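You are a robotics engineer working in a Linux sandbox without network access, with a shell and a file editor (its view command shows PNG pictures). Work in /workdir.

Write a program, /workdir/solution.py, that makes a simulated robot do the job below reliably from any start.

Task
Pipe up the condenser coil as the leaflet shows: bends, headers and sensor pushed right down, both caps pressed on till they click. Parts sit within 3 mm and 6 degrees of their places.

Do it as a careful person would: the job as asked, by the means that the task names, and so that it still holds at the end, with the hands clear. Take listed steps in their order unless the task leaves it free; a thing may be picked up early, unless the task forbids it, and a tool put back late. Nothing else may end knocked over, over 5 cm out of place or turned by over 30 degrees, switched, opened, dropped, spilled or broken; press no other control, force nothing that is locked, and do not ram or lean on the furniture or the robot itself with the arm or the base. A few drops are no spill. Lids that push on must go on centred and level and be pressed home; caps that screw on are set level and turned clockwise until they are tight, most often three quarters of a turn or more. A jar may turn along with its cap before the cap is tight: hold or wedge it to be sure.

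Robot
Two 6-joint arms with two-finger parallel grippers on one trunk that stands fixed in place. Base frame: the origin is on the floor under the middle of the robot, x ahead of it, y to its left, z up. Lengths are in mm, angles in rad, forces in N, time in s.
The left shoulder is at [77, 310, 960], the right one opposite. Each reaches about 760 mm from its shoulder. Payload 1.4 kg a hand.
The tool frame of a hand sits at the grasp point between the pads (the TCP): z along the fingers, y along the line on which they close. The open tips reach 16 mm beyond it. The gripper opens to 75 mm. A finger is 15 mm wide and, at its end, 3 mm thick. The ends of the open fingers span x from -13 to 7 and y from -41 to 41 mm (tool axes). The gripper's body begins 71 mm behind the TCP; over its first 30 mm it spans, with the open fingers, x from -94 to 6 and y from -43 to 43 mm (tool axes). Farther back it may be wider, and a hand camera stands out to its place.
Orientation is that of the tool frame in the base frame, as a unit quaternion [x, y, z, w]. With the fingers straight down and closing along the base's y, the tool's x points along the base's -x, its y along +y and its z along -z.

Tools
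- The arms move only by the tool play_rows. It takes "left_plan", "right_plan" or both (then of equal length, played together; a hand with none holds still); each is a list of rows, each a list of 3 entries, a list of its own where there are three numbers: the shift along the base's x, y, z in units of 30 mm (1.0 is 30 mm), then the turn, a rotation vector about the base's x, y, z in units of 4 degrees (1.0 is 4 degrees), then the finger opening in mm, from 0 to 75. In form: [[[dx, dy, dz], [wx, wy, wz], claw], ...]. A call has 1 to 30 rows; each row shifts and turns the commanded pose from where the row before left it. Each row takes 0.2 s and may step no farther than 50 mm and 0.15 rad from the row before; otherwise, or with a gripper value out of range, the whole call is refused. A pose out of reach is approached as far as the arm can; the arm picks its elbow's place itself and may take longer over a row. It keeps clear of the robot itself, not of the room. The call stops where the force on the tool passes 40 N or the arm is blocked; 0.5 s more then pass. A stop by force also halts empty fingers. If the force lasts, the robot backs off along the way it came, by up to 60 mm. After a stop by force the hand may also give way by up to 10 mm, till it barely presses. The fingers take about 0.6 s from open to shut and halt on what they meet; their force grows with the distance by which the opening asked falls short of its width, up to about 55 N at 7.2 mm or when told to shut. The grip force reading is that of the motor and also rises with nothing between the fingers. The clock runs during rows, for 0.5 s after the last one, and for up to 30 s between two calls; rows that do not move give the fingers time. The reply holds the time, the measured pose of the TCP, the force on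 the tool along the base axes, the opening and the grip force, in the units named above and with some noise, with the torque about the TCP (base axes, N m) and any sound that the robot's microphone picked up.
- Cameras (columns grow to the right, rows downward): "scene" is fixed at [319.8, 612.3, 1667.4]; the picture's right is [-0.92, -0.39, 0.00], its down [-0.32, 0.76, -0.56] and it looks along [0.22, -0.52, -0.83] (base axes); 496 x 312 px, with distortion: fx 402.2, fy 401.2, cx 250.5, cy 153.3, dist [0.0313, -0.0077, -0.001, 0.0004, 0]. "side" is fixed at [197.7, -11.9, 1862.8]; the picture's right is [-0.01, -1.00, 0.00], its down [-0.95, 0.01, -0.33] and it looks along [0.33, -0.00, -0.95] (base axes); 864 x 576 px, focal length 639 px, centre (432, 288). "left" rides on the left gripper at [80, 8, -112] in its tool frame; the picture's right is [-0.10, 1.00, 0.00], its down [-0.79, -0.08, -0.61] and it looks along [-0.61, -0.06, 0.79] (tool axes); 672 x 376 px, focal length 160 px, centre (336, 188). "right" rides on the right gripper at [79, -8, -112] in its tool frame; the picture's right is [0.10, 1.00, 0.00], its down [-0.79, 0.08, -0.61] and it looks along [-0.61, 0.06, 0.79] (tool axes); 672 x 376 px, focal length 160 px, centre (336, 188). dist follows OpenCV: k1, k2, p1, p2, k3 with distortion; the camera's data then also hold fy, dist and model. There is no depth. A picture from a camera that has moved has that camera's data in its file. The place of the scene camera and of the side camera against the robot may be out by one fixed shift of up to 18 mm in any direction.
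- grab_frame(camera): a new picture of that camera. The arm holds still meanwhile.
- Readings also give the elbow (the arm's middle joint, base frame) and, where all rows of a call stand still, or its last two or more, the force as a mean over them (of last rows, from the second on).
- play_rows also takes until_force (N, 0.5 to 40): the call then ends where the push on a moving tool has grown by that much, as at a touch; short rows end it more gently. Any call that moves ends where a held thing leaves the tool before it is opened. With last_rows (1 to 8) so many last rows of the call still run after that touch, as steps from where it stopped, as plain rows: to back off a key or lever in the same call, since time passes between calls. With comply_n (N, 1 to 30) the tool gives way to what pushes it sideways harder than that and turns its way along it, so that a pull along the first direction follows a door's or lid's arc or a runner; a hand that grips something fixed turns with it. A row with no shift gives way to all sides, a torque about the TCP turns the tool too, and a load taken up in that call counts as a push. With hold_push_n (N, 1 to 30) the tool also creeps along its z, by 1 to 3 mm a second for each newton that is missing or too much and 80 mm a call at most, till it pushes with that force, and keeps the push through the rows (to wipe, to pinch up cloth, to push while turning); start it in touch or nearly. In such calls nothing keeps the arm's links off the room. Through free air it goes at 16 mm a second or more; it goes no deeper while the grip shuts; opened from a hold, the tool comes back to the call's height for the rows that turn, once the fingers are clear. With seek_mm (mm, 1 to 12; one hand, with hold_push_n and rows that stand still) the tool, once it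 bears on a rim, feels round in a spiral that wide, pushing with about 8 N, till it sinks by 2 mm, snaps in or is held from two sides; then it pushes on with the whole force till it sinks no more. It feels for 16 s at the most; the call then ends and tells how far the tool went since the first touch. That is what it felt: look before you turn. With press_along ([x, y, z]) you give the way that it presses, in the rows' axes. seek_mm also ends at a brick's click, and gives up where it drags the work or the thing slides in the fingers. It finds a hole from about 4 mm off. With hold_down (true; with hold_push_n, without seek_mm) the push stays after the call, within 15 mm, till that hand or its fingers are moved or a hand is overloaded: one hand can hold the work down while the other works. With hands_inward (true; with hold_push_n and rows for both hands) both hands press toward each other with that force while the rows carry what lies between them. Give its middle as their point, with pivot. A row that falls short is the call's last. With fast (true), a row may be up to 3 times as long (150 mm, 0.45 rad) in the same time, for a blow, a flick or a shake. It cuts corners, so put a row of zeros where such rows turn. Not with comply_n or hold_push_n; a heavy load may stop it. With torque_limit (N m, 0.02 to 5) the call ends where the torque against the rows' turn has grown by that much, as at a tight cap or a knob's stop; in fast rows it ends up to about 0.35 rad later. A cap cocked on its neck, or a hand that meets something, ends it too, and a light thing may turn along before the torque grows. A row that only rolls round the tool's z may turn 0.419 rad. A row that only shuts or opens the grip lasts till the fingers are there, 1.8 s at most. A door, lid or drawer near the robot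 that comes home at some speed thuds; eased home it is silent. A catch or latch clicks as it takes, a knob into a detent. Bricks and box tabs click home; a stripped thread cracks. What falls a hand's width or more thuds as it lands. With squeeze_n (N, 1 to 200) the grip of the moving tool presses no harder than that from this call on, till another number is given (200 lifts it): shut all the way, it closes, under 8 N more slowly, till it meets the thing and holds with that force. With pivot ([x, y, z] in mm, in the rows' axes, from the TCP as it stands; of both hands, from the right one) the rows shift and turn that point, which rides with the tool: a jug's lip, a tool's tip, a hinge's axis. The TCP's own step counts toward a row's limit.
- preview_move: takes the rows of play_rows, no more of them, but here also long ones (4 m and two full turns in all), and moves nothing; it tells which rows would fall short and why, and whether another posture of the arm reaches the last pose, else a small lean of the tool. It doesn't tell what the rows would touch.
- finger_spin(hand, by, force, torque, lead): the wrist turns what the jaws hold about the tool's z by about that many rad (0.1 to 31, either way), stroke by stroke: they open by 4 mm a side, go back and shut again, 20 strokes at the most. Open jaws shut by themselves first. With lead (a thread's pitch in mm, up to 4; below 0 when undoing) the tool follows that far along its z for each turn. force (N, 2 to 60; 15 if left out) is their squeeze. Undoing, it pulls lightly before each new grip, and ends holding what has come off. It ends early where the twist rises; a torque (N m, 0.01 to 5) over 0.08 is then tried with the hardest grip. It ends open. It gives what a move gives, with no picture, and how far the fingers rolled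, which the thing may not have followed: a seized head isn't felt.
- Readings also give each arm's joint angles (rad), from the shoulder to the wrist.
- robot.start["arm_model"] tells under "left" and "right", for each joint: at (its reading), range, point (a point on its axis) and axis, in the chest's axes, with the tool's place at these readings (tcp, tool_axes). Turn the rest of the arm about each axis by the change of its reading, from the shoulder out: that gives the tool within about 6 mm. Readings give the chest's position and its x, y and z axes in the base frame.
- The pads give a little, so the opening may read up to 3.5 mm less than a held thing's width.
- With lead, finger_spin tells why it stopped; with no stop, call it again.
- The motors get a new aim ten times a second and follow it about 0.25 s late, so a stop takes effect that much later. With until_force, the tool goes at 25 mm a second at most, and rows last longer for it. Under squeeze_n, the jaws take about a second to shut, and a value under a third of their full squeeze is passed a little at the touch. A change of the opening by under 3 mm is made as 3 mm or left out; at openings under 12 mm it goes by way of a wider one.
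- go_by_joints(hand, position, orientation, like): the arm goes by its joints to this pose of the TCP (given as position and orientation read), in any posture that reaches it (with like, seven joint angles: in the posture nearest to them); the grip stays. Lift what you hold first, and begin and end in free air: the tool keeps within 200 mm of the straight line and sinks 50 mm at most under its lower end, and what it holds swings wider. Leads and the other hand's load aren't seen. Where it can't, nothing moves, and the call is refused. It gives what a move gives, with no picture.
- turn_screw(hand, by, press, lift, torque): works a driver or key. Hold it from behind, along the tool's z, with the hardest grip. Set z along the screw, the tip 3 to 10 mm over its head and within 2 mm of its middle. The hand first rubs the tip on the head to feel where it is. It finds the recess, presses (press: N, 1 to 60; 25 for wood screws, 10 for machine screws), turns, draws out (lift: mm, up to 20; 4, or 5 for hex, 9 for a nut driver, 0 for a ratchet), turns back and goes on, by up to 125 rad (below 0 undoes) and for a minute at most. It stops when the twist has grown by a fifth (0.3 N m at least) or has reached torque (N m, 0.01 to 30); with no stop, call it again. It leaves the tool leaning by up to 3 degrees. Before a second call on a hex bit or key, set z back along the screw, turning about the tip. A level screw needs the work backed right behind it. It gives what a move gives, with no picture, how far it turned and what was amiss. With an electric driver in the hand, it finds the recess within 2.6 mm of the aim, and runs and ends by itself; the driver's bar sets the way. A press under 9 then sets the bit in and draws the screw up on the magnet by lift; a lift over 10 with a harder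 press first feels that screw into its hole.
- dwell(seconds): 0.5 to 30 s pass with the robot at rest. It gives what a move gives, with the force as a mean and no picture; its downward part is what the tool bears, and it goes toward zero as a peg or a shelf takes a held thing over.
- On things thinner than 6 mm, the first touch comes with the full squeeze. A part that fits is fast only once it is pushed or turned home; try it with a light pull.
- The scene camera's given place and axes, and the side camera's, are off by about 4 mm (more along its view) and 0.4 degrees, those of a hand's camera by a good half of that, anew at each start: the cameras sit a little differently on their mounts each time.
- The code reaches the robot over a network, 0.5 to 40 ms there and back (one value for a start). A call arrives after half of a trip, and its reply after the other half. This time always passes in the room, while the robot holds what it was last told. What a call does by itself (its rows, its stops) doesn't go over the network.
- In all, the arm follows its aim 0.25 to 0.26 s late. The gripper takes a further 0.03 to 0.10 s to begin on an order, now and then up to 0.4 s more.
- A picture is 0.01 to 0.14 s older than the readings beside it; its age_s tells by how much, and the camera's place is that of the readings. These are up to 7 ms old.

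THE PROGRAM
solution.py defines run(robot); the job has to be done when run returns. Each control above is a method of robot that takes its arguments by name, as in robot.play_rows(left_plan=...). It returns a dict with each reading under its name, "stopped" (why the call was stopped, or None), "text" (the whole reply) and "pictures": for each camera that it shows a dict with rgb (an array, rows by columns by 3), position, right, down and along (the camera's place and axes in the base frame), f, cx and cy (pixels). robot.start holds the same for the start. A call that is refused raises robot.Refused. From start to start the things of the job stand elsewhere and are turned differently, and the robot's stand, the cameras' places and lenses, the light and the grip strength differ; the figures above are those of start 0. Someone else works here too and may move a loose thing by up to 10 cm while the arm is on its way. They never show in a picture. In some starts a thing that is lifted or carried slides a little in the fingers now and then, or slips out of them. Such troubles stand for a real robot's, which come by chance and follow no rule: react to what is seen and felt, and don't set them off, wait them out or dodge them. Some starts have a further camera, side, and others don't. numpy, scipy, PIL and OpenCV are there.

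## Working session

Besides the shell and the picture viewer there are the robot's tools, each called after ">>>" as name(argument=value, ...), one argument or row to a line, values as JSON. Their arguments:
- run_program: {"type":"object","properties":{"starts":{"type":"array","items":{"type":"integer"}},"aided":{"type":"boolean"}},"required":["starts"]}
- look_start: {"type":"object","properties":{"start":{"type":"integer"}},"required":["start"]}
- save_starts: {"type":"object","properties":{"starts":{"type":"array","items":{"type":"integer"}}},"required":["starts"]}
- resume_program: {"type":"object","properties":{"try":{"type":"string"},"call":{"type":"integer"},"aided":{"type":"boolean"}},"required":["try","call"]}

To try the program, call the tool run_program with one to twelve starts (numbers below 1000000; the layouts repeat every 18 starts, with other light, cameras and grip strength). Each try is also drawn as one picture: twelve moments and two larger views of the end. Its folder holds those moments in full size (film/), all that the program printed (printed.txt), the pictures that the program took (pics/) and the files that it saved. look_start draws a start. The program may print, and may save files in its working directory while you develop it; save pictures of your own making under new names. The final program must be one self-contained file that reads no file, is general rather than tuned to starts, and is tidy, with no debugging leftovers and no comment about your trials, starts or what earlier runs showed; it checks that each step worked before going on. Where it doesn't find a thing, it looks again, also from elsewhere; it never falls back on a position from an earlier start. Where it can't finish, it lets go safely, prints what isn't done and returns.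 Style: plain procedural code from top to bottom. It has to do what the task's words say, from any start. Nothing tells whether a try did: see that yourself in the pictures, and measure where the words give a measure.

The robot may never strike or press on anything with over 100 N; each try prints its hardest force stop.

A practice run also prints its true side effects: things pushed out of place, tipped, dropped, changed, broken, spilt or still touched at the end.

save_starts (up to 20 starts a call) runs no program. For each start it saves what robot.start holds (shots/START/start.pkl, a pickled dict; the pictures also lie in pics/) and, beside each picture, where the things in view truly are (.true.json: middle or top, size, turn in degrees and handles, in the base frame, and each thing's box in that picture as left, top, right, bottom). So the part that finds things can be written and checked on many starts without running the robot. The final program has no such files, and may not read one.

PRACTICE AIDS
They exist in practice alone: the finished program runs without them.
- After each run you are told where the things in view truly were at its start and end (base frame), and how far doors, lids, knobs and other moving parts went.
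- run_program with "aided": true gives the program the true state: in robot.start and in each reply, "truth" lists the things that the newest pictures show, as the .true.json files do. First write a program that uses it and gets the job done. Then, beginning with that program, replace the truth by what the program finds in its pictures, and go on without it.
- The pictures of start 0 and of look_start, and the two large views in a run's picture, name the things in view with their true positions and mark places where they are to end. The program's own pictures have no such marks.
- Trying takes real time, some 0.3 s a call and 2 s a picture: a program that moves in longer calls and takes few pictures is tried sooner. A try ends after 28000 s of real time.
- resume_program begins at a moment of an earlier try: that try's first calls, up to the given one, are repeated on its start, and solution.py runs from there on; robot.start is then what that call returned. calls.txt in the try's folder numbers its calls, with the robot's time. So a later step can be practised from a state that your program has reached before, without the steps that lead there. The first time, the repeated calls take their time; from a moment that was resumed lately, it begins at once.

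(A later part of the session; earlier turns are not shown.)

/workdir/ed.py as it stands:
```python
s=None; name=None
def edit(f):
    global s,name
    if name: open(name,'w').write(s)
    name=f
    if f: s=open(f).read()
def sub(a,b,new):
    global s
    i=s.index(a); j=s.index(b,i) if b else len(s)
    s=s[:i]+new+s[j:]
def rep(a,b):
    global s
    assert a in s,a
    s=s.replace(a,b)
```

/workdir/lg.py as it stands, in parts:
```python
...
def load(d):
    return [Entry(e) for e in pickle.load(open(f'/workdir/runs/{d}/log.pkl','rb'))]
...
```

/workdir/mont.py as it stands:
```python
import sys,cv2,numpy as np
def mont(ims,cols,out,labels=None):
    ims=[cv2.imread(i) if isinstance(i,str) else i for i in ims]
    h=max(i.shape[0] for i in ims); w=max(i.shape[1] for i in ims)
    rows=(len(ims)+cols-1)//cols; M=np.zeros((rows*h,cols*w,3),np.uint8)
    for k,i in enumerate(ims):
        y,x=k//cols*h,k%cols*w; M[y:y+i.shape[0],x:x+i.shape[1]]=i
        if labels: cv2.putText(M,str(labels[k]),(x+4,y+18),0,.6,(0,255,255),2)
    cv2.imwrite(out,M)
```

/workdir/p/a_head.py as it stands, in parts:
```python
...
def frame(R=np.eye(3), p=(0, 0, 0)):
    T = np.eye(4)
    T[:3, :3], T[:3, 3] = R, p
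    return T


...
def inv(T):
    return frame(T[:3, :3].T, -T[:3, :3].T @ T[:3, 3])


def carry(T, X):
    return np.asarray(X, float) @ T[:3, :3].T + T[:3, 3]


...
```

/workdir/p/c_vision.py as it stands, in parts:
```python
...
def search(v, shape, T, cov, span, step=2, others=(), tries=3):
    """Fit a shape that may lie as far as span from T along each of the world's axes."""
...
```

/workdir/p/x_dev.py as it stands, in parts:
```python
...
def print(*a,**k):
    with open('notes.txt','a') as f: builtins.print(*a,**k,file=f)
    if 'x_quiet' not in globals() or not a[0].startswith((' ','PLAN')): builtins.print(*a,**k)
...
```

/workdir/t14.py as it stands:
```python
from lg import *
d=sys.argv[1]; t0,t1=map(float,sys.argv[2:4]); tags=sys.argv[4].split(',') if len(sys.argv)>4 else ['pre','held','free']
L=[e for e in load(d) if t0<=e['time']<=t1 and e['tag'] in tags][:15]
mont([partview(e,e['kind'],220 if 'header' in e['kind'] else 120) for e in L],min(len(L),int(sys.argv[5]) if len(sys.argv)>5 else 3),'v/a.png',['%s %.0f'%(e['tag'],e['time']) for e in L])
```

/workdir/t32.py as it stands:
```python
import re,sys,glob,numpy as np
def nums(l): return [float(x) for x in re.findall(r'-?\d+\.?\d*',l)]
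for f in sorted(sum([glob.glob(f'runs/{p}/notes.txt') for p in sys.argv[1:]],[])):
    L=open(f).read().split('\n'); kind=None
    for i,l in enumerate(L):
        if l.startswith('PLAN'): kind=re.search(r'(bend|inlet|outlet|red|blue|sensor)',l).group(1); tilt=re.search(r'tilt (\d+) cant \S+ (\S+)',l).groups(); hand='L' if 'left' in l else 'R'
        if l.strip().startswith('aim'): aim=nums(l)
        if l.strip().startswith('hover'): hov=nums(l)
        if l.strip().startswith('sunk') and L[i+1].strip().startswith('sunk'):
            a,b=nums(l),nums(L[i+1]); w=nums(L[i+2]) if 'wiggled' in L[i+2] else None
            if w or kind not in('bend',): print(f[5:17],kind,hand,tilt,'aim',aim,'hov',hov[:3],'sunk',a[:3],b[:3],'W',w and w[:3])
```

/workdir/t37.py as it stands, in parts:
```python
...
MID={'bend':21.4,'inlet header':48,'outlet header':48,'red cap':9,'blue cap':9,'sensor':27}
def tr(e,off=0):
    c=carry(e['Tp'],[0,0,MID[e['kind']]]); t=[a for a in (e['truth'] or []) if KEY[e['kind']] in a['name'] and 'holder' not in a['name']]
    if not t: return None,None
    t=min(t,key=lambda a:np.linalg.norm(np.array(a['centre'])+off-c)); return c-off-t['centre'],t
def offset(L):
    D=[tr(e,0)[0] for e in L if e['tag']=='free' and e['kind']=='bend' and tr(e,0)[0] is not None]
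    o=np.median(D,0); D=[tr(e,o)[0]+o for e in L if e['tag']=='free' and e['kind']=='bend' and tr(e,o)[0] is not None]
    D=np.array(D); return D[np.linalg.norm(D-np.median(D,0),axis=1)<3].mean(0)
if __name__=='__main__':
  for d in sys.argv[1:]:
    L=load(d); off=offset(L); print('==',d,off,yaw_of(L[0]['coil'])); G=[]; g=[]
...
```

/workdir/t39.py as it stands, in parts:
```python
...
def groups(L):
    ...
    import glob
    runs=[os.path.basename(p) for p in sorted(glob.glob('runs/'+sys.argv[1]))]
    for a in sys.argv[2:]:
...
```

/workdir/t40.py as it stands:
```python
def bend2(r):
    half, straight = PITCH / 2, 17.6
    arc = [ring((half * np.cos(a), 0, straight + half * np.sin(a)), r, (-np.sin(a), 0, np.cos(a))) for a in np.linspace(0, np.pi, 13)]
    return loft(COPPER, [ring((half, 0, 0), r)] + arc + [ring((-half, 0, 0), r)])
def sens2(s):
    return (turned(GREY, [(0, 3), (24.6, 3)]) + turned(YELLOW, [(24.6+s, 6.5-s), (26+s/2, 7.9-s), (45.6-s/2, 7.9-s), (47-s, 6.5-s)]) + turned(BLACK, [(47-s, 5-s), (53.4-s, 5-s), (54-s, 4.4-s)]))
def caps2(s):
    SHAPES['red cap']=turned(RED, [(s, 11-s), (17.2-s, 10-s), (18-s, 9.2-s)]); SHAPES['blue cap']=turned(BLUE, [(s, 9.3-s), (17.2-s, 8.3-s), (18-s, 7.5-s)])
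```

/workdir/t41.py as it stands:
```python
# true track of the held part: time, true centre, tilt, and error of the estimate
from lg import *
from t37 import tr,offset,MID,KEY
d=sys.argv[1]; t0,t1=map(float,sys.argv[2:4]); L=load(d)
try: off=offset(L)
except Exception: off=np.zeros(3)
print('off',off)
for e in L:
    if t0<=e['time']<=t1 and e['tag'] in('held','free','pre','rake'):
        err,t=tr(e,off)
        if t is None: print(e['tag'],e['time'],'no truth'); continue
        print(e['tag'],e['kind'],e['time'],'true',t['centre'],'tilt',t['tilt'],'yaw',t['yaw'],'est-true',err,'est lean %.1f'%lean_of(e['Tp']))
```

View /workdir/v/b.png

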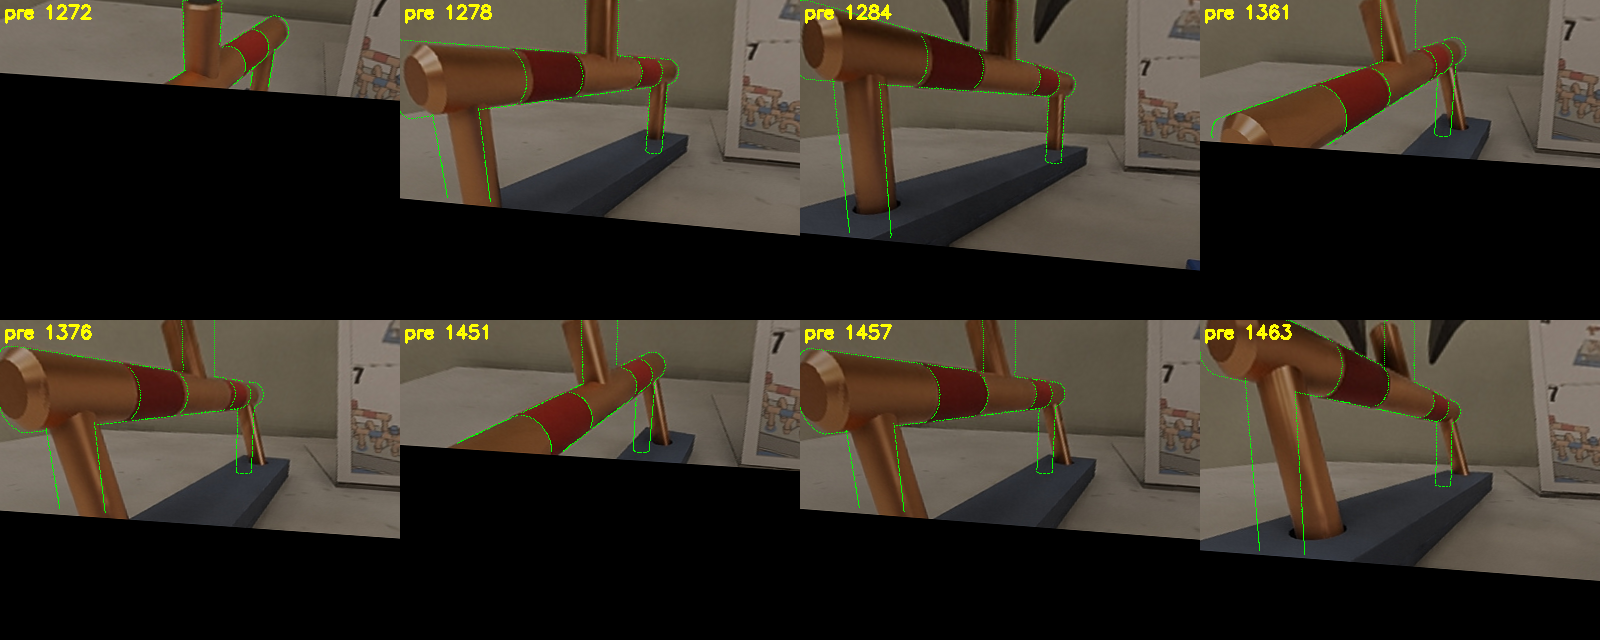

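View /workdir/v/a.png

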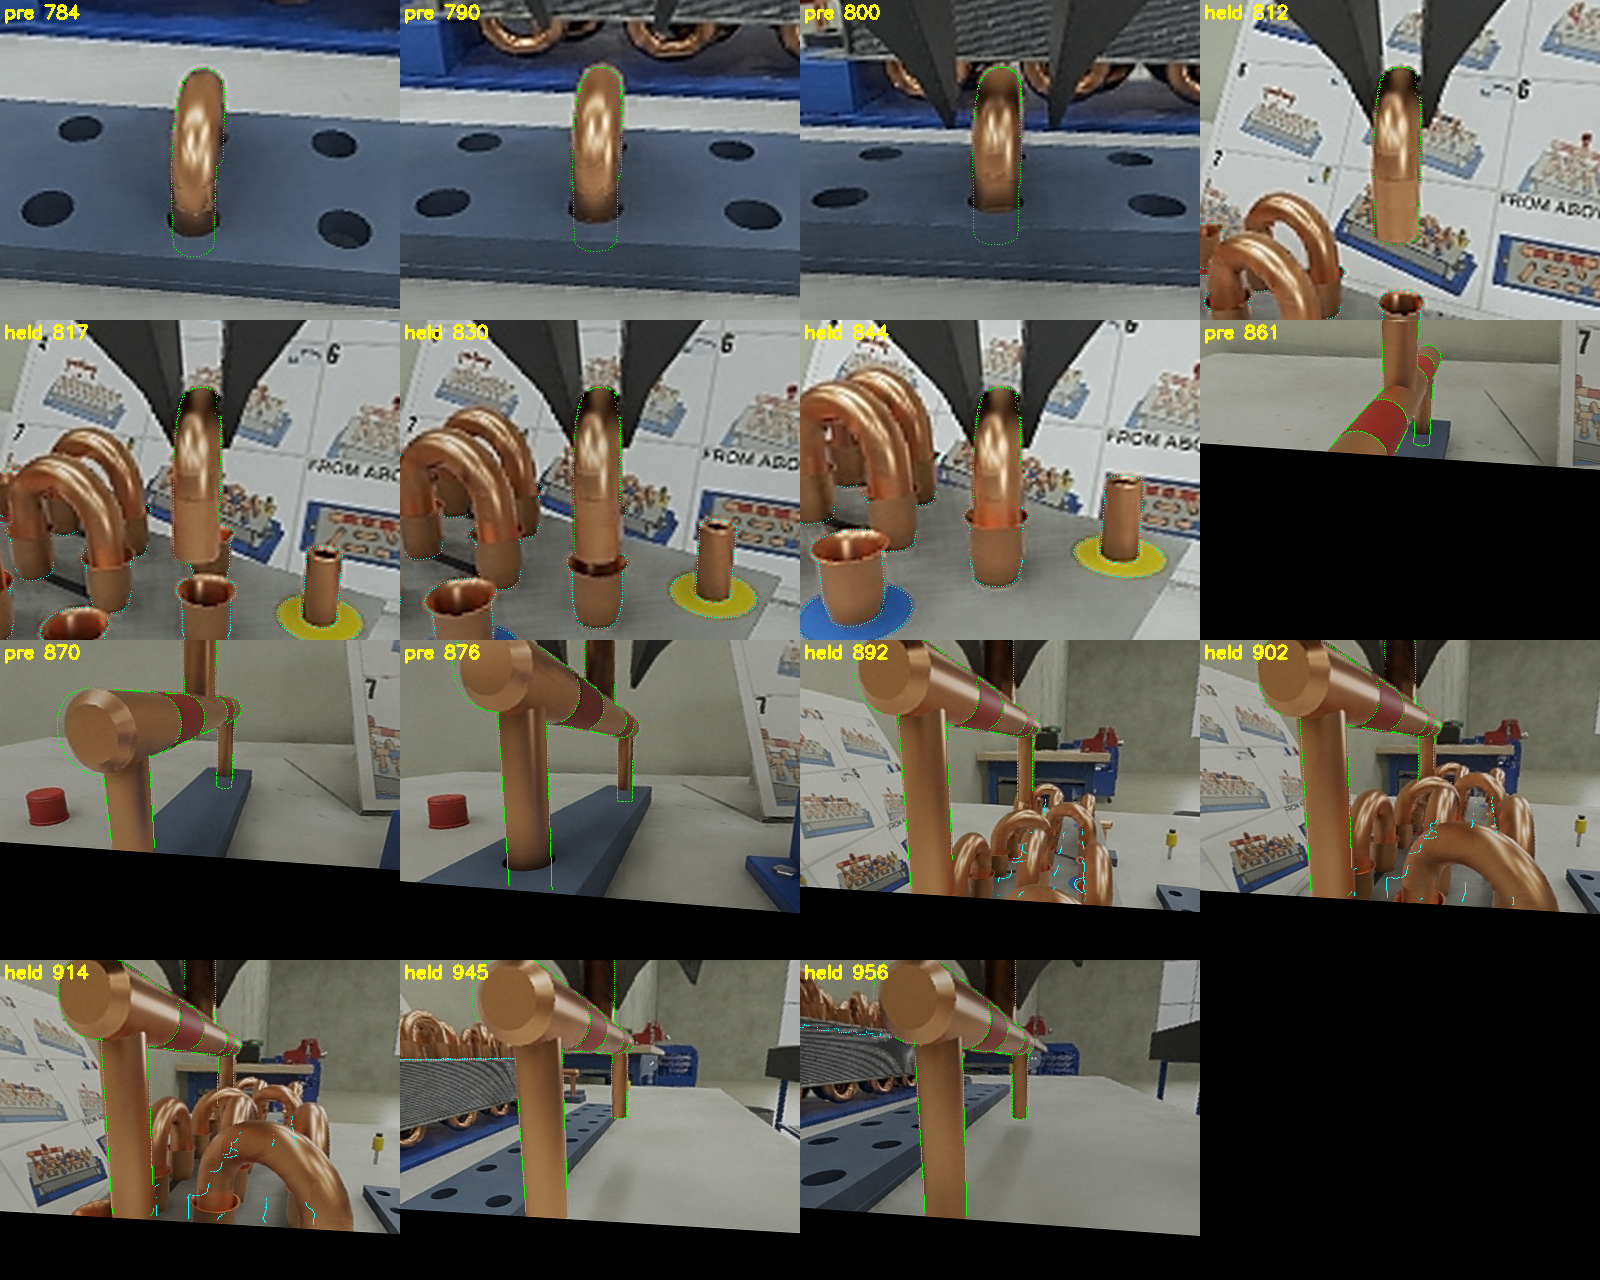

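```bash
cd /workdir; cat > t42.py <<'EOF'
# where the fingertips really gripped, in the part's frame
from lg import *
from t39 import groups
from t37 import tr,offset,MID
import re,os
for d in sys.argv[1:]:
    L=load(d); off=offset(L)
    if not np.isfinite(off).all(): off=np.array([9.3,-9,.8])
    st=open(f'runs/{d}/notes.txt').read(); blocks=st.split('PLAN ')[1:]
    info={}
    for b in blocks:
        t=int(b.split('s')[0]); m=re.search(r'grip (\S+) (\S+)',b); info[t]=(m.group(1) if m else None,'LOST' if 'left the tool' in b else '',b.count('aim'),'wig' if 'wiggled' in b else '',b.split('\n')[0].split('tilt')[1][:3])
    print('==',d)
    for pre,held in groups(L):
        if not pre or pre[0]['kind']!='bend' or not held: continue
        e=held[0]; err,t=tr(e,off)
        if t is None or np.linalg.norm(err)>8: continue
        T=frame(p=-err)@e['Tp']
        F=np.array([X for _,X in e['blind'][2:3]+e['blind'][5:6]]); tip=carry(inv(T),(F[0][0]+F[1][0])/2)
        s=carry(inv(T),e['T'][:3,3]); ax=1 if abs(s[1])>abs(s[0]) else 0
        k=max(t for t in info if t<=pre[0]['time'])
        if ax: print('  %4d'%k,'past %5.1f height %5.1f'%(-tip[ax]*np.sign(s[ax]),tip[2]),*info[k])
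EOF
python3 t42.py 026_start104 026_start113 027_start204 027_start205 027_start206 027_start207 027_start208 027_start211 2>/dev/null; python3 - <<'EOF'
import pickle
L=pickle.load(open('/workdir/runs/027_start204/log.pkl','rb'))
for t in L[5]['truth']:
    if 'header' in t['name'] or 'sensor' in t['name'] or 'bend' in t['name']: print({k:v for k,v in t.items() if k not in('box',)})
EOF
```

```text
== 026_start104
    57 past   1.0 height  14.0 49.2  1   46
   147 past   0.4 height  11.7 49.3  1   56
   223 past   1.1 height  15.3 49.1  1   36
   302 past   1.5 height  13.2 49.3  1   54
   378 past  -0.3 height  13.1 49.3  1   34
   452 past   1.8 height  12.7 49.3  1   50
== 026_start113
    56 past   1.7 height  13.4 49.1  1   52
   168 past  -1.2 height  14.2 49.1  1   52
   260 past   2.3 height  13.9 49.1  1   46
   332 past   0.5 height  12.0 49.3  1   44
   406 past  -0.2 height  13.5 49.3  1   38
   482 past   0.9 height  14.1 49.1  1   38
  1015 past  -1.1 height  13.2 49.1  0   36
== 027_start204
    57 past   1.5 height  11.8 49.3  1   48
   166 past   1.1 height  13.1 49.3  1   52
   242 past  -1.2 height  13.5 49.3  1   44
   330 past  -1.3 height  15.5 48.4  1   42
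   420 past  -0.2 height  13.9 49.3  1   34
   490 past  -1.6 height  12.4 49.3  1   38
{'name': 'copper coil bend', 'centre': [485.0, 240.0, 766.0], 'size': [51.0, 13.0, 43.0], 'yaw': 1.0, 'tilt': 0, 'foot_top_z': [745.0, 788.0]}
{'name': 'copper coil bend', 'centre': [486.0, 198.0, 766.0], 'size': [51.0, 13.0, 43.0], 'yaw': 1.0, 'tilt': 0, 'foot_top_z': [745.0, 788.0]}
{'name': 'copper coil bend', 'centre': [487.0, 156.0, 766.0], 'size': [51.0, 13.0, 43.0], 'yaw': 1.0, 'tilt': 0, 'foot_top_z': [745.0, 788.0]}
{'name': 'copper coil bend', 'centre': [488.0, 114.0, 766.0], 'size': [51.0, 13.0, 43.0], 'yaw': 1.0, 'tilt': 0, 'foot_top_z': [745.0, 788.0]}
{'name': 'copper coil bend', 'centre': [489.0, 72.0, 766.0], 'size': [51.0, 13.0, 43.0], 'yaw': 1.0, 'tilt': 0, 'foot_top_z': [745.0, 788.0]}
{'name': 'copper coil bend', 'centre': [490.0, 30.0, 766.0], 'size': [51.0, 13.0, 43.0], 'yaw': 1.0, 'tilt': 0, 'foot_top_z': [745.0, 788.0]}
{'name': 'copper coil bend', 'centre': [491.0, -12.0, 766.0], 'size': [51.0, 13.0, 43.0], 'yaw': 1.0, 'tilt': 0, 'foot_top_z': [745.0, 788.0]}
{'name': 'copper coil bend', 'centre': [492.0, -54.0, 766.0], 'size': [51.0, 13.0, 43.0], 'yaw': 1.0, 'tilt': 0, 'foot_top_z': [745.0, 788.0]}
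{'name': 'copper coil bend', 'centre': [493.0, -96.0, 766.0], 'size': [51.0, 13.0, 43.0], 'yaw': 1.0, 'tilt': 0, 'foot_top_z': [745.0, 788.0]}
{'name': 'copper coil bend', 'centre': [397.0, -116.0, 761.0], 'size': [51.0, 13.0, 43.0], 'yaw': 67.0, 'tilt': 0, 'foot_top_z': [740.0, 783.0]}
{'name': 'inlet header', 'centre': [752.0, 279.0, 793.0], 'size': [180.0, 19.0, 96.0], 'yaw': -6.0, 'tilt': 0, 'foot_top_z': [745.0, 841.0]}
{'name': 'outlet header', 'centre': [665.0, -255.0, 793.0], 'size': [180.0, 16.0, 96.0], 'yaw': -1.0, 'tilt': 0, 'foot_top_z': [745.0, 841.0]}
{'name': 'yellow coil sensor', 'centre': [475.0, -292.0, 767.0], 'size': [16.0, 16.0, 54.0], 'yaw': -11.0, 'tilt': 0, 'foot_top_z': [740.0, 794.0]}
{'name': 'red header cap', 'centre': [754.0, 376.0, 749.0], 'size': [22.0, 22.0, 18.0], 'yaw': 63.0, 'tilt': 0, 'foot_top_z': [740.0, 758.0]}
{'name': 'blue header cap', 'centre': [671.0, -309.0, 749.0], 'size': [18.0, 18.0, 18.0], 'yaw': -77.0, 'tilt': 0, 'foot_top_z': [740.0, 758.0]}
{'name': 'bend holder block', 'centre': [489.0, 51.0, 747.0], 'size': [420.0, 68.0, 15.0], 'yaw': -89.0, 'tilt': 0, 'foot_top_z': [740.0, 755.0]}
```

```bash
cd /workdir; python3 - <<'EOF'
import ed
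ed.edit('t37.py')
ed.sub("def offset(L):","if __name__","""def offset(L):
    E=[e for e in L if e['tag']=='free' and e['kind']=='bend' and tr(e,0)[0] is not None]
    if len(E)<3: E=[e for e in L if e['tag']=='held' and e['kind']=='bend' and tr(e,0)[0] is not None][:3]
    o=np.median([tr(e,0)[0] for e in E],0); D=np.array([tr(e,o)[0]+o for e in E])
    return D[np.linalg.norm(D-np.median(D,0),axis=1)<3].mean(0)
""")
ed.edit(None)
EOF
python3 t42.py 027_start205 027_start206 027_start207 027_start208 027_start209 027_start210 027_start211 2>&1 | tail -70; grep -h "grip " runs/027_start207/notes.txt | head -4
```

```text
== 027_start205
    58 past  -2.3 height  14.1 48.6 LOST 1 wig  50
   257 past  -2.6 height  12.9 48.6 LOST 2 wig  56
   595 past  -0.7 height  12.9 49.3  2 wig  50
== 027_start206
    58 past   1.6 height  12.4 49.2  1   52
   151 past   1.1 height  11.0 49.3  1   56
   224 past  -2.6 height  14.4 47.2  1   46
   304 past  -0.4 height  14.3 49.2  1   48
   381 past  -1.9 height  13.1 49.0  1   38
   462 past  -2.5 height  12.5 49.2  1   44
== 027_start207
    58 past   1.2 height  12.9 49.2  1   42
   405 past  -0.2 height  12.7 49.0  1   52
   512 past  -1.7 height  13.2 49.2  1   36
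   583 past  -0.4 height  13.7 49.2  1   58
   656 past  -0.9 height  14.1 49.2  1   34
   732 past  -0.5 height  12.9 49.2  1   42
== 027_start208
    55 past   0.6 height  12.5 49.3  1 wig  50
   151 past   3.0 height  12.0 49.3  1   54
   244 past  -1.2 height  15.0 49.3  1   44
   364 past  -0.9 height  12.8 49.3  1   44
   453 past  -3.4 height  15.4 49.3  1   36
   538 past  -0.3 height  12.0 49.3  1   38
== 027_start209
    58 past   0.0 height  13.3 49.1  1   42
   166 past  -3.3 height  14.3 48.3  1   52
   236 past   1.1 height  16.3 48.9  1   36
   304 past   0.3 height  12.6 49.1  1   52
   384 past  -0.7 height  15.4 49.0  1   34
   460 past  -1.3 height  14.9 48.4  1   52
== 027_start210
    57 past   1.0 height  11.0 49.3  1   36
   151 past  -0.4 height  12.7 49.3  1   50
   216 past   0.1 height  13.9 49.3  1   34
   284 past  -2.9 height  14.4 48.8  1   42
   360 past   0.8 height  14.1 49.3  1   34
   438 past  -0.5 height  11.9 49.3  1   36
== 027_start211
    57 past  -0.8 height  14.0 48.5 LOST 1 wig  56
   259 past   0.6 height  14.0 48.8  1   56
   572 past   0.2 height  13.6 49.2  1   54
   710 past   2.2 height  12.8 49.2  1   46
   789 past  -0.7 height  13.3 49.2  1   52
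   893 past  -0.0 height  14.0 49.2  1   40
  1002 past  -1.3 height  14.5 49.2  1   42
  1080 past  -2.6 height  13.7 48.8  1   34
    grip 49.2 50.8
    grip 0.0 50.8
bend: the grip missed 197.7 []
    grip 48.8 50.8
```

```bash
cd /workdir; python3 t41.py 027_start207 160 345 | cut -c1-140; grep -A14 "PLAN 164s" runs/027_start207/notes.txt | cut -c1-150; python3 t14.py 027_start207 160 345 pre,held 4; cat runs/02[67]*/notes.txt | awk '/^PLAN/{k=$0; sub(/^PLAN [0-9]+s +(VIA \[[^]]*\] )?/,"",k); split(k,a," "); k=a[1]} /^    grip/{w[k" "$3]=w[k" "$3]" "$2} END{for(k in w) if(k!="bend 50.8") print k":"w[k]}'
```

```text
off [  5.41 -14.4    1.27]
free bend 163.5 true [688.0, 186.0, 862.0] tilt 0 yaw 90.0 est-true [0.04 0.03 0.14] est lean 1.2
pre bend 171.4 true [482.0, 191.0, 766.0] tilt 0 yaw -2.0 est-true [ 2.27  5.57 -0.32] est lean 0.2
pre bend 185.8 true [482.0, 191.0, 766.0] tilt 0 yaw -2.0 est-true [ 1.24  4.65 -0.86] est lean 0.2
pre bend 192.5 true [482.0, 191.0, 766.0] tilt 0 yaw -2.0 est-true [ 1.4   4.63 -0.84] est lean 0.2
pre bend 304.3 true [482.0, 184.0, 767.0] tilt 17 yaw -2.0 est-true [ 0.74  2.58 -0.04] est lean 0.5
pre bend 312.1 true [482.0, 184.0, 767.0] tilt 17 yaw -2.0 est-true [ 0.81  2.16 -1.06] est lean 0.6
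pre bend 327.3 true [482.0, 184.0, 767.0] tilt 17 yaw -2.0 est-true [ 0.68  1.62 -2.28] est lean 0.6
PLAN 164s  bend left 86 [487. 177. 747.] tilt 56 cant 0 50.8 margin [20. 29.] gap [4. 4.]
    found 0.89 162 [ 2.29  5.41 -1.    0.    0.03  0.12]
    settle [ 1.08 -0.63  8.16]
    settle [ 0.43 -0.02  0.47]
    found 0.93 103 [-1.   -0.95 -0.53  0.01  0.01 -0.12] [20.73 -1.54 15.83]
    settle [ 0.16 -0.63  0.35]
    found 0.73 8 [ 0.16 -0.02  0.02 -0.   -0.    0.  ] [0.35 0.12 0.78]
    grip 0.0 50.8
bend: the grip missed 197.7 []
    survey [] inl 0.63 0.87 0 out 0.55 0.78 0 ben 0.68 0.92 0 ben 0.63 0.79 0 ben 0.62 0.78 0 ben 0.62 0.77 0 ben 0.60 0.72 0 ben 0.60 0.85 0 ben 0.59
PLAN 269s  bend left 80 [486. 167. 745.] tilt 51 cant 0 50.8 margin [14. 14.] gap [2. 4.]
    found 0.87 118 [-1.44 -5.51  1.98 -0.02 -0.01  0.11]
    settle [-1.18 -0.24  0.01]
    found 0.67 81 [-0.11  0.4  -1.02 -0.04 -0.06  0.  ] [19.8   1.57 16.93]
    settle [2.71 0.79 0.91]
red 22: 20.5 20.0 20.4 20.0 20.4 20.4 20.4 19.7 20.2 20.5 20.4 20.2 20.0 20.5 20.1 20.6 20.0 20.4
inlet 15.8: 15.0 14.8 15.0 15.0 14.7 15.2 14.7 15.0 15.2 13.2 0.0 15.0 14.9 14.8 15.0 15.2
outlet 12.7: 11.7 11.8 11.6 11.8 11.5 11.8 11.7 11.7 11.7 11.8 11.8 11.6 11.7 11.8
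bend 12.7: 11.1 11.0 11.2 11.2 11.1 11.1 11.1 11.1 11.1 11.1 11.1 11.1 11.1 11.1 11.2 11.2 11.2 11.2 11.2 10.9 11.2 11.2 11.1 11.1 11.1 11.1 11.0 11.0 11.0 11.0 11.2 10.7 11.2 11.1 11.0 11.0 11.2 11.2 11.2 11.2 10.8 11.1 11.1 10.9 11.1 11.1 11.0 11.0 11.2 11.0 11.2 11.1 11.1
blue 18: 17.1 16.6 16.8 16.6 17.0 16.6 16.9 16.9 16.9 17.2 16.7 15.0 16.9 17.2 17.0
sensor 16: 15.0 14.8 14.5 15.0 15.0 14.8 14.5 15.0 14.7 14.8 14.3 14.7 14.8
```

View /workdir/v/a.png

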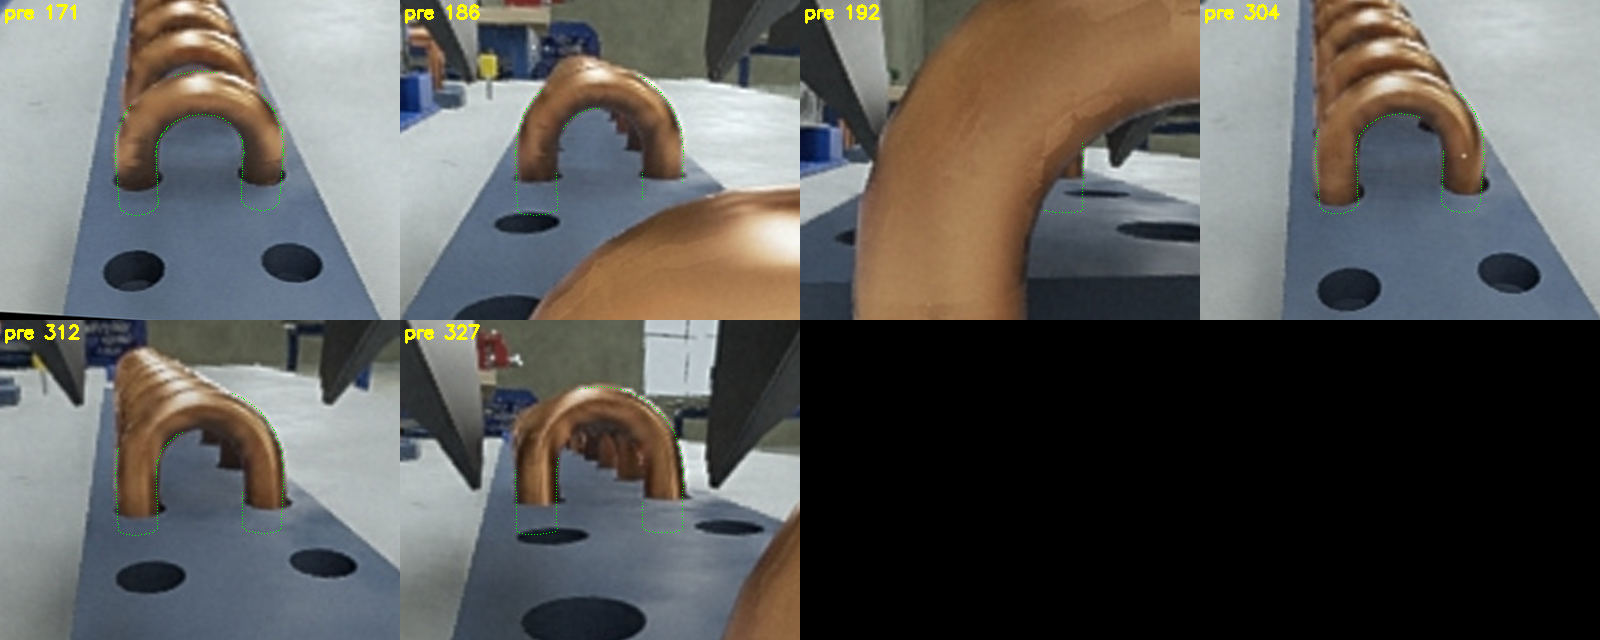

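```bash
cd /workdir; sed -i "s|for p in sorted(glob.glob('runs/'+sys.argv\[1\]))\]|for p in sorted(glob.glob('runs/'+sys.argv[1])) if os.path.exists(p+'/log.pkl')]|" t39.py; timeout 550 python3 t39.py '027*' 'V=1' | awk '/^bend legs/{f=1} /^blue/{f=0} f||!/^  /'; python3 t32.py '027*' | tail -20
```

```text
## V=1
bend crown     n24 med [ 0.48 -0.15 -1.03  0.63 -0.12 -0.65  0.72] mad [0.94 0.42 0.4  0.98 0.37 0.36] worst 2.4
bend legs      n47 med [ 0.32 -0.3  -0.46  0.35 -0.02 -0.5   0.87] mad [0.84 0.44 0.35 0.64 0.25 0.34] worst 1.6
      027_start204 121 [-1.1  -0.08 -0.49 -0.7  -0.13 -0.24  0.89]
      027_start204 210 [ 0.82  0.39 -0.51  0.79  0.07 -0.22  0.91]
      027_start204 282 [ 0.22 -0.54 -0.66  0.24 -0.08 -0.58  0.94]
      027_start204 365 [-0.09  0.73  0.81  0.1   0.14  0.05  0.9 ]
      027_start204 454 [ 0.14 -0.79  0.13  0.2  -0.47 -0.5   0.78]
      027_start204 524 [ 1.22  0.02  0.19  0.94 -0.41 -0.23  0.88]
      027_start205 119 [-0.9  -0.34 -0.24  0.23 -0.04  0.    0.89]
      027_start205 318 [-0.18 -0.62  0.49  0.35 -0.2  -0.13  0.69]
      027_start205 642 [-0.15 -0.61 -0.51  0.53 -0.19 -0.09  0.82]
      027_start206 119 [-0.46  0.26 -0.31 -0.25 -0.26 -0.19  0.87]
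      027_start206 192 [ 0.08 -0.23 -0.67  0.35  0.03 -0.47  0.88]
      027_start206 268 [-0.55 -0.33 -0.21 -0.43 -0.27 -0.46  0.9 ]
      027_start206 344 [ 0.54 -0.13 -0.58  0.84 -0.09 -0.62  0.87]
      027_start206 419 [ 0.32 -0.19 -0.39  0.38 -0.03 -0.4   0.79]
      027_start206 500 [-0.64  0.14 -0.22 -0.37  0.14 -0.79  0.82]
      027_start207 93 [ 0.36 -0.47 -0.44  0.62  0.01 -0.41  0.85]
      027_start207 474 [ 0.44 -0.46  0.09  0.33 -0.05 -0.58  0.95]
      027_start207 544 [-0.9  -0.6  -0.13 -0.09 -0.02 -0.16  0.88]
      027_start207 621 [ 0.44  0.48 -1.03  0.26  0.14 -0.21  0.85]
      027_start207 697 [ 0.7  -0.24 -0.78  0.81  0.2  -0.9   0.84]
      027_start207 769 [ 0.33 -0.3  -1.19  0.34  0.04 -1.14  0.86]
      027_start208 94 [-0.04  0.18 -0.75  0.28  0.26 -0.74  0.89]
      027_start208 198 [ 1.6  -0.58 -1.18  1.48  0.04 -0.88  0.89]
      027_start208 294 [ 0.06 -0.71 -0.45  0.23 -0.42 -0.5   0.9 ]
      027_start208 410 [-0.15 -0.8  -0.72  0.43 -0.22 -0.87  0.88]
      027_start208 490 [-0.42 -0.77 -0.31 -0.12 -0.57 -0.44  0.88]
      027_start208 579 [ 1.22 -1.1  -0.73  1.61 -0.6  -1.12  0.83]
      027_start209 118 [ 1.46 -0.13  0.01  1.05  0.1  -0.31  0.94]
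      027_start209 199 [-1.73 -0.4  -0.21 -0.85 -0.08 -0.89  0.94]
      027_start209 272 [ 2.26  0.16 -0.05  1.55  0.31 -0.8   0.88]
      027_start209 344 [ 0.14  0.8  -0.18 -0.07  0.03 -0.32  0.89]
      027_start209 420 [ 1.66  0.44 -0.81  1.6   0.48 -1.12  0.8 ]
      027_start209 498 [ 0.06  1.44 -0.46 -0.34  0.37 -0.51  0.91]
      027_start210 115 [ 1.13 -0.65 -0.63  1.06 -0.31 -0.74  0.83]
      027_start210 184 [-0.82 -0.19 -0.41 -0.04 -0.31 -0.52  0.86]
      027_start210 251 [ 0.67 -0.13 -0.38  0.72  0.17 -0.61  0.83]
      027_start210 319 [-0.67 -0.   -0.07 -0.46  0.07 -0.61  0.84]
      027_start210 395 [ 0.96 -0.33 -0.1   1.28 -0.13 -0.39  0.77]
      027_start210 470 [ 0.35 -0.06 -0.55  0.54 -0.08 -0.78  0.77]
      027_start211 95 [-0.24 -0.   -0.85 -0.21  0.66 -0.43  0.95]
      027_start211 332 [ 1.61 -0.47 -0.67  0.72  0.41 -0.36  0.83]
      027_start211 630 [ 1.5  -0.39 -0.67  0.66  0.39 -0.5   0.91]
      027_start211 745 [ 0.97 -0.51 -0.5   1.06 -0.14 -0.58  0.82]
      027_start211 831 [ 0.29 -0.97 -0.68  0.26 -0.   -0.54  0.92]
      027_start211 931 [ 0.94 -0.32 -0.84  1.35 -0.33 -1.06  0.85]
      027_start211 1038 [ 0.65 -0.69 -0.24  0.64  0.21 -0.3   0.86]
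      027_start211 1117 [ 0.99 -0.28 -0.51  1.36 -0.01 -0.8   0.82]
blue cap       n 9 med [ 0.89  0.76 -0.92  1.05  0.49 -0.94  0.84] mad [0.52 0.95 0.25 0.75 0.78 0.5 ] worst 123.9
inlet header   n 8 med [-0.31 -0.43  0.07 -0.47 -0.32 -0.27  0.84] mad [0.51 0.68 0.9  0.85 0.19 0.36] worst 3.5
outlet header  n 8 med [-0.16  0.26 -0.5  -0.33  0.32 -0.5   0.77] mad [0.46 1.14 0.5  0.53 0.72 0.18] worst 2.2
red cap        n 7 med [ 1.13 -0.01 -0.68  1.25 -0.08 -0.84  0.85] mad [1.39 0.06 0.3  1.16 0.18 0.44] worst 2.0
sensor         n 7 med [ 0.46 -0.51 -0.84  0.91 -0.21 -1.06  0.82] mad [1.44 1.6  0.43 1.87 1.11 0.49] worst 4.1
027_start209 blue R ('52', '18') aim [-0.96, -0.68] hov [0.65, -0.1, 3.89] sunk [0.46, -2.12, 8.0] [2.25, -2.66, 7.07] W None
027_start209 blue R ('52', '18') aim [0.96, 2.25] hov [1.39, -1.1, 4.32] sunk [3.12, 2.37, 13.73] [1.61, 4.29, 13.1] W [-3.65, -16.02, -2.51]
027_start209 blue R ('52', '18') aim [-2.87, -3.61] hov [0.34, -0.47, 0.44] sunk [-4.26, -2.51, 7.14] [-3.16, -4.3, 4.97] W None
027_start209 blue R ('52', '18') aim [-0.41, 0.16] hov [-0.63, -0.82, -0.71] sunk [-0.2, -0.51, 13.83] [1.05, 1.29, 12.4] W [-1.98, -16.16, 1.56]
027_start209 blue R ('52', '18') aim [-1.5, -1.52] hov [-0.87, 0.92, 5.24] sunk [-0.85, -1.47, 9.36] [2.02, -3.8, 6.53] W None
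027_start209 blue R ('52', '18') aim [-1.03, -0.66] hov [-0.45, -0.34, -0.33] sunk [1.88, -0.61, 14.69] [5.14, 1.08, 14.13] W [-2.17, -5.78, 4.52]
027_start210 inlet L ('40', '15.8') aim [-2.2, 0.68] hov [0.98, 1.27, 2.46] sunk [-0.77, -0.47, 7.3] [-0.15, 0.65, 2.01] W None
027_start210 outlet R ('68', '12.7') aim [-1.73, -0.98] hov [0.92, -0.17, 0.12] sunk [-1.56, 1.08, 10.11] [-1.22, 0.66, 1.85] W None
027_start210 red L ('42', '22') aim [-1.5, 0.52] hov [0.58, -0.23, 0.22] sunk [-3.21, -0.03, 4.36] [-1.64, 0.5, 3.72] W None
027_start210 blue R ('52', '18') aim [-1.38, -0.65] hov [0.18, -0.98, 0.26] sunk [-0.22, -1.25, 11.27] [-1.03, -0.95, 3.44] W None
027_start210 sensor R ('55', '16') aim [-1.53, -0.79] hov [1.16, -0.24, 0.29] sunk [-0.8, 1.5, 18.72] [-0.46, 0.72, 11.37] W None
027_start211 bend L ('56', '50.8') aim [-1.41, 0.55] hov [-1.09, 0.19, -1.71] sunk [4.46, -0.48, 12.14] [2.1, 1.31, 10.78] W [-2.35, 1.37, 2.96]
027_start211 bend R ('51', '12.7') aim [-1.51, -0.67] hov [0.23, -1.03, -0.51] sunk [0.25, -0.17, 11.71] [1.92, 0.12, 10.48] W [-1.68, 1.11, 3.33]
027_start211 inlet L ('60', '15.8') aim [-1.6, 0.77] hov [-0.69, -1.74, -4.22] sunk [-0.83, 0.23, 6.69] [-0.26, -0.39, 0.61] W None
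027_start211 outlet R ('44', '12.7') aim [-2.1, -0.85] hov [-0.14, 0.8, 2.16] sunk [-0.05, -0.24, 7.52] [0.06, 0.25, 3.0] W None
027_start211 red L ('56', '22') aim [-1.14, 0.53] hov [0.34, 0.61, -7.74] sunk [-1.08, 0.49, 11.3] [-0.93, 0.03, 0.68] W None
027_start211 blue R ('48', '18') aim [-1.43, -0.38] hov [-0.88, -0.56, -2.57] sunk [-1.23, 0.03, 6.19] [-0.75, -0.46, 0.76] W None
027_start211 sensor R ('43', '16') aim [-1.87, -0.33] hov [-0.61, -0.68, -4.72] sunk [0.26, -0.26, 20.83] [0.29, -0.22, 12.63] W None
027_start211 sensor R ('43', '16') aim [-0.19, 0.78] hov [-0.17, -0.44, -2.45] sunk [0.38, 0.1, 18.99] [0.09, 1.27, 11.8] W None
027_start211 sensor R ('43', '16') aim [-3.55, -1.4] hov [-0.72, 0.6, -3.75] sunk [0.33, -0.26, 18.34] [0.96, -1.29, 11.93] W None
```

```bash
cd /workdir; ls; wc -l p/*.py; cat mk.sh; cat ed.py; free -m
```

```text
__pycache__
coil0.json
crop.py
dev0.py
ed.py
kin0.py
ld.py
lg.py
mk.sh
mock.py
mont.py
notes.txt
p
p_old5
p_old6
pics
pl.py
plot.py
runs
shots
shp.py
solution.py
src
start0
t1.py
t10.py
t11.py
t12.py
t13.py
t14.py
t15.py
t16.py
t17.py
t18.py
t19.py
t2.py
t20.py
t21.py
t22.py
t23.py
t24.py
t25.py
t26.py
t27.py
t28.py
t29.py
t3.py
t30.py
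t31.py
t32.py
t33.py
t34.py
t35.py
t36.py
t37.py
t38.py
t39.py
t4.py
t40.py
t41.py
t42.py
t5.py
t6.py
t7.py
t8.py
t9.py
v
   76 p/a_head.py
   89 p/b_shapes.py
  181 p/c_vision.py
  213 p/d_arm.py
  144 p/e_move.py
  173 p/f_survey.py
  145 p/g_grasp.py
  302 p/h_work.py
  105 p/i_rake.py
  120 p/k_job.py
  112 p/x1.py
   21 p/x2.py
   52 p/x3.py
   58 p/x4.py
   21 p/x5.py
   65 p/x6.py
   10 p/x7.py
   16 p/x8.py
   19 p/x_dev.py
   25 p/x_lib.py
 1947 total
#!/bin/sh
cd /workdir/p && cat [a-w]_*.py "$@" > ../solution.py && python3 -m py_compile ../solution.py
s=None; name=None
def edit(f):
    global s,name
    if name: open(name,'w').write(s)
    name=f
    if f: s=open(f).read()
def sub(a,b,new):
    global s
    i=s.index(a); j=s.index(b,i) if b else len(s)
    s=s[:i]+new+s[j:]
def rep(a,b):
    global s
    assert a in s,a
    s=s.replace(a,b)
               total        used        free      shared  buff/cache   available
Mem:            3984         362        3276          13         579        3622
Swap:              0           0           0
```

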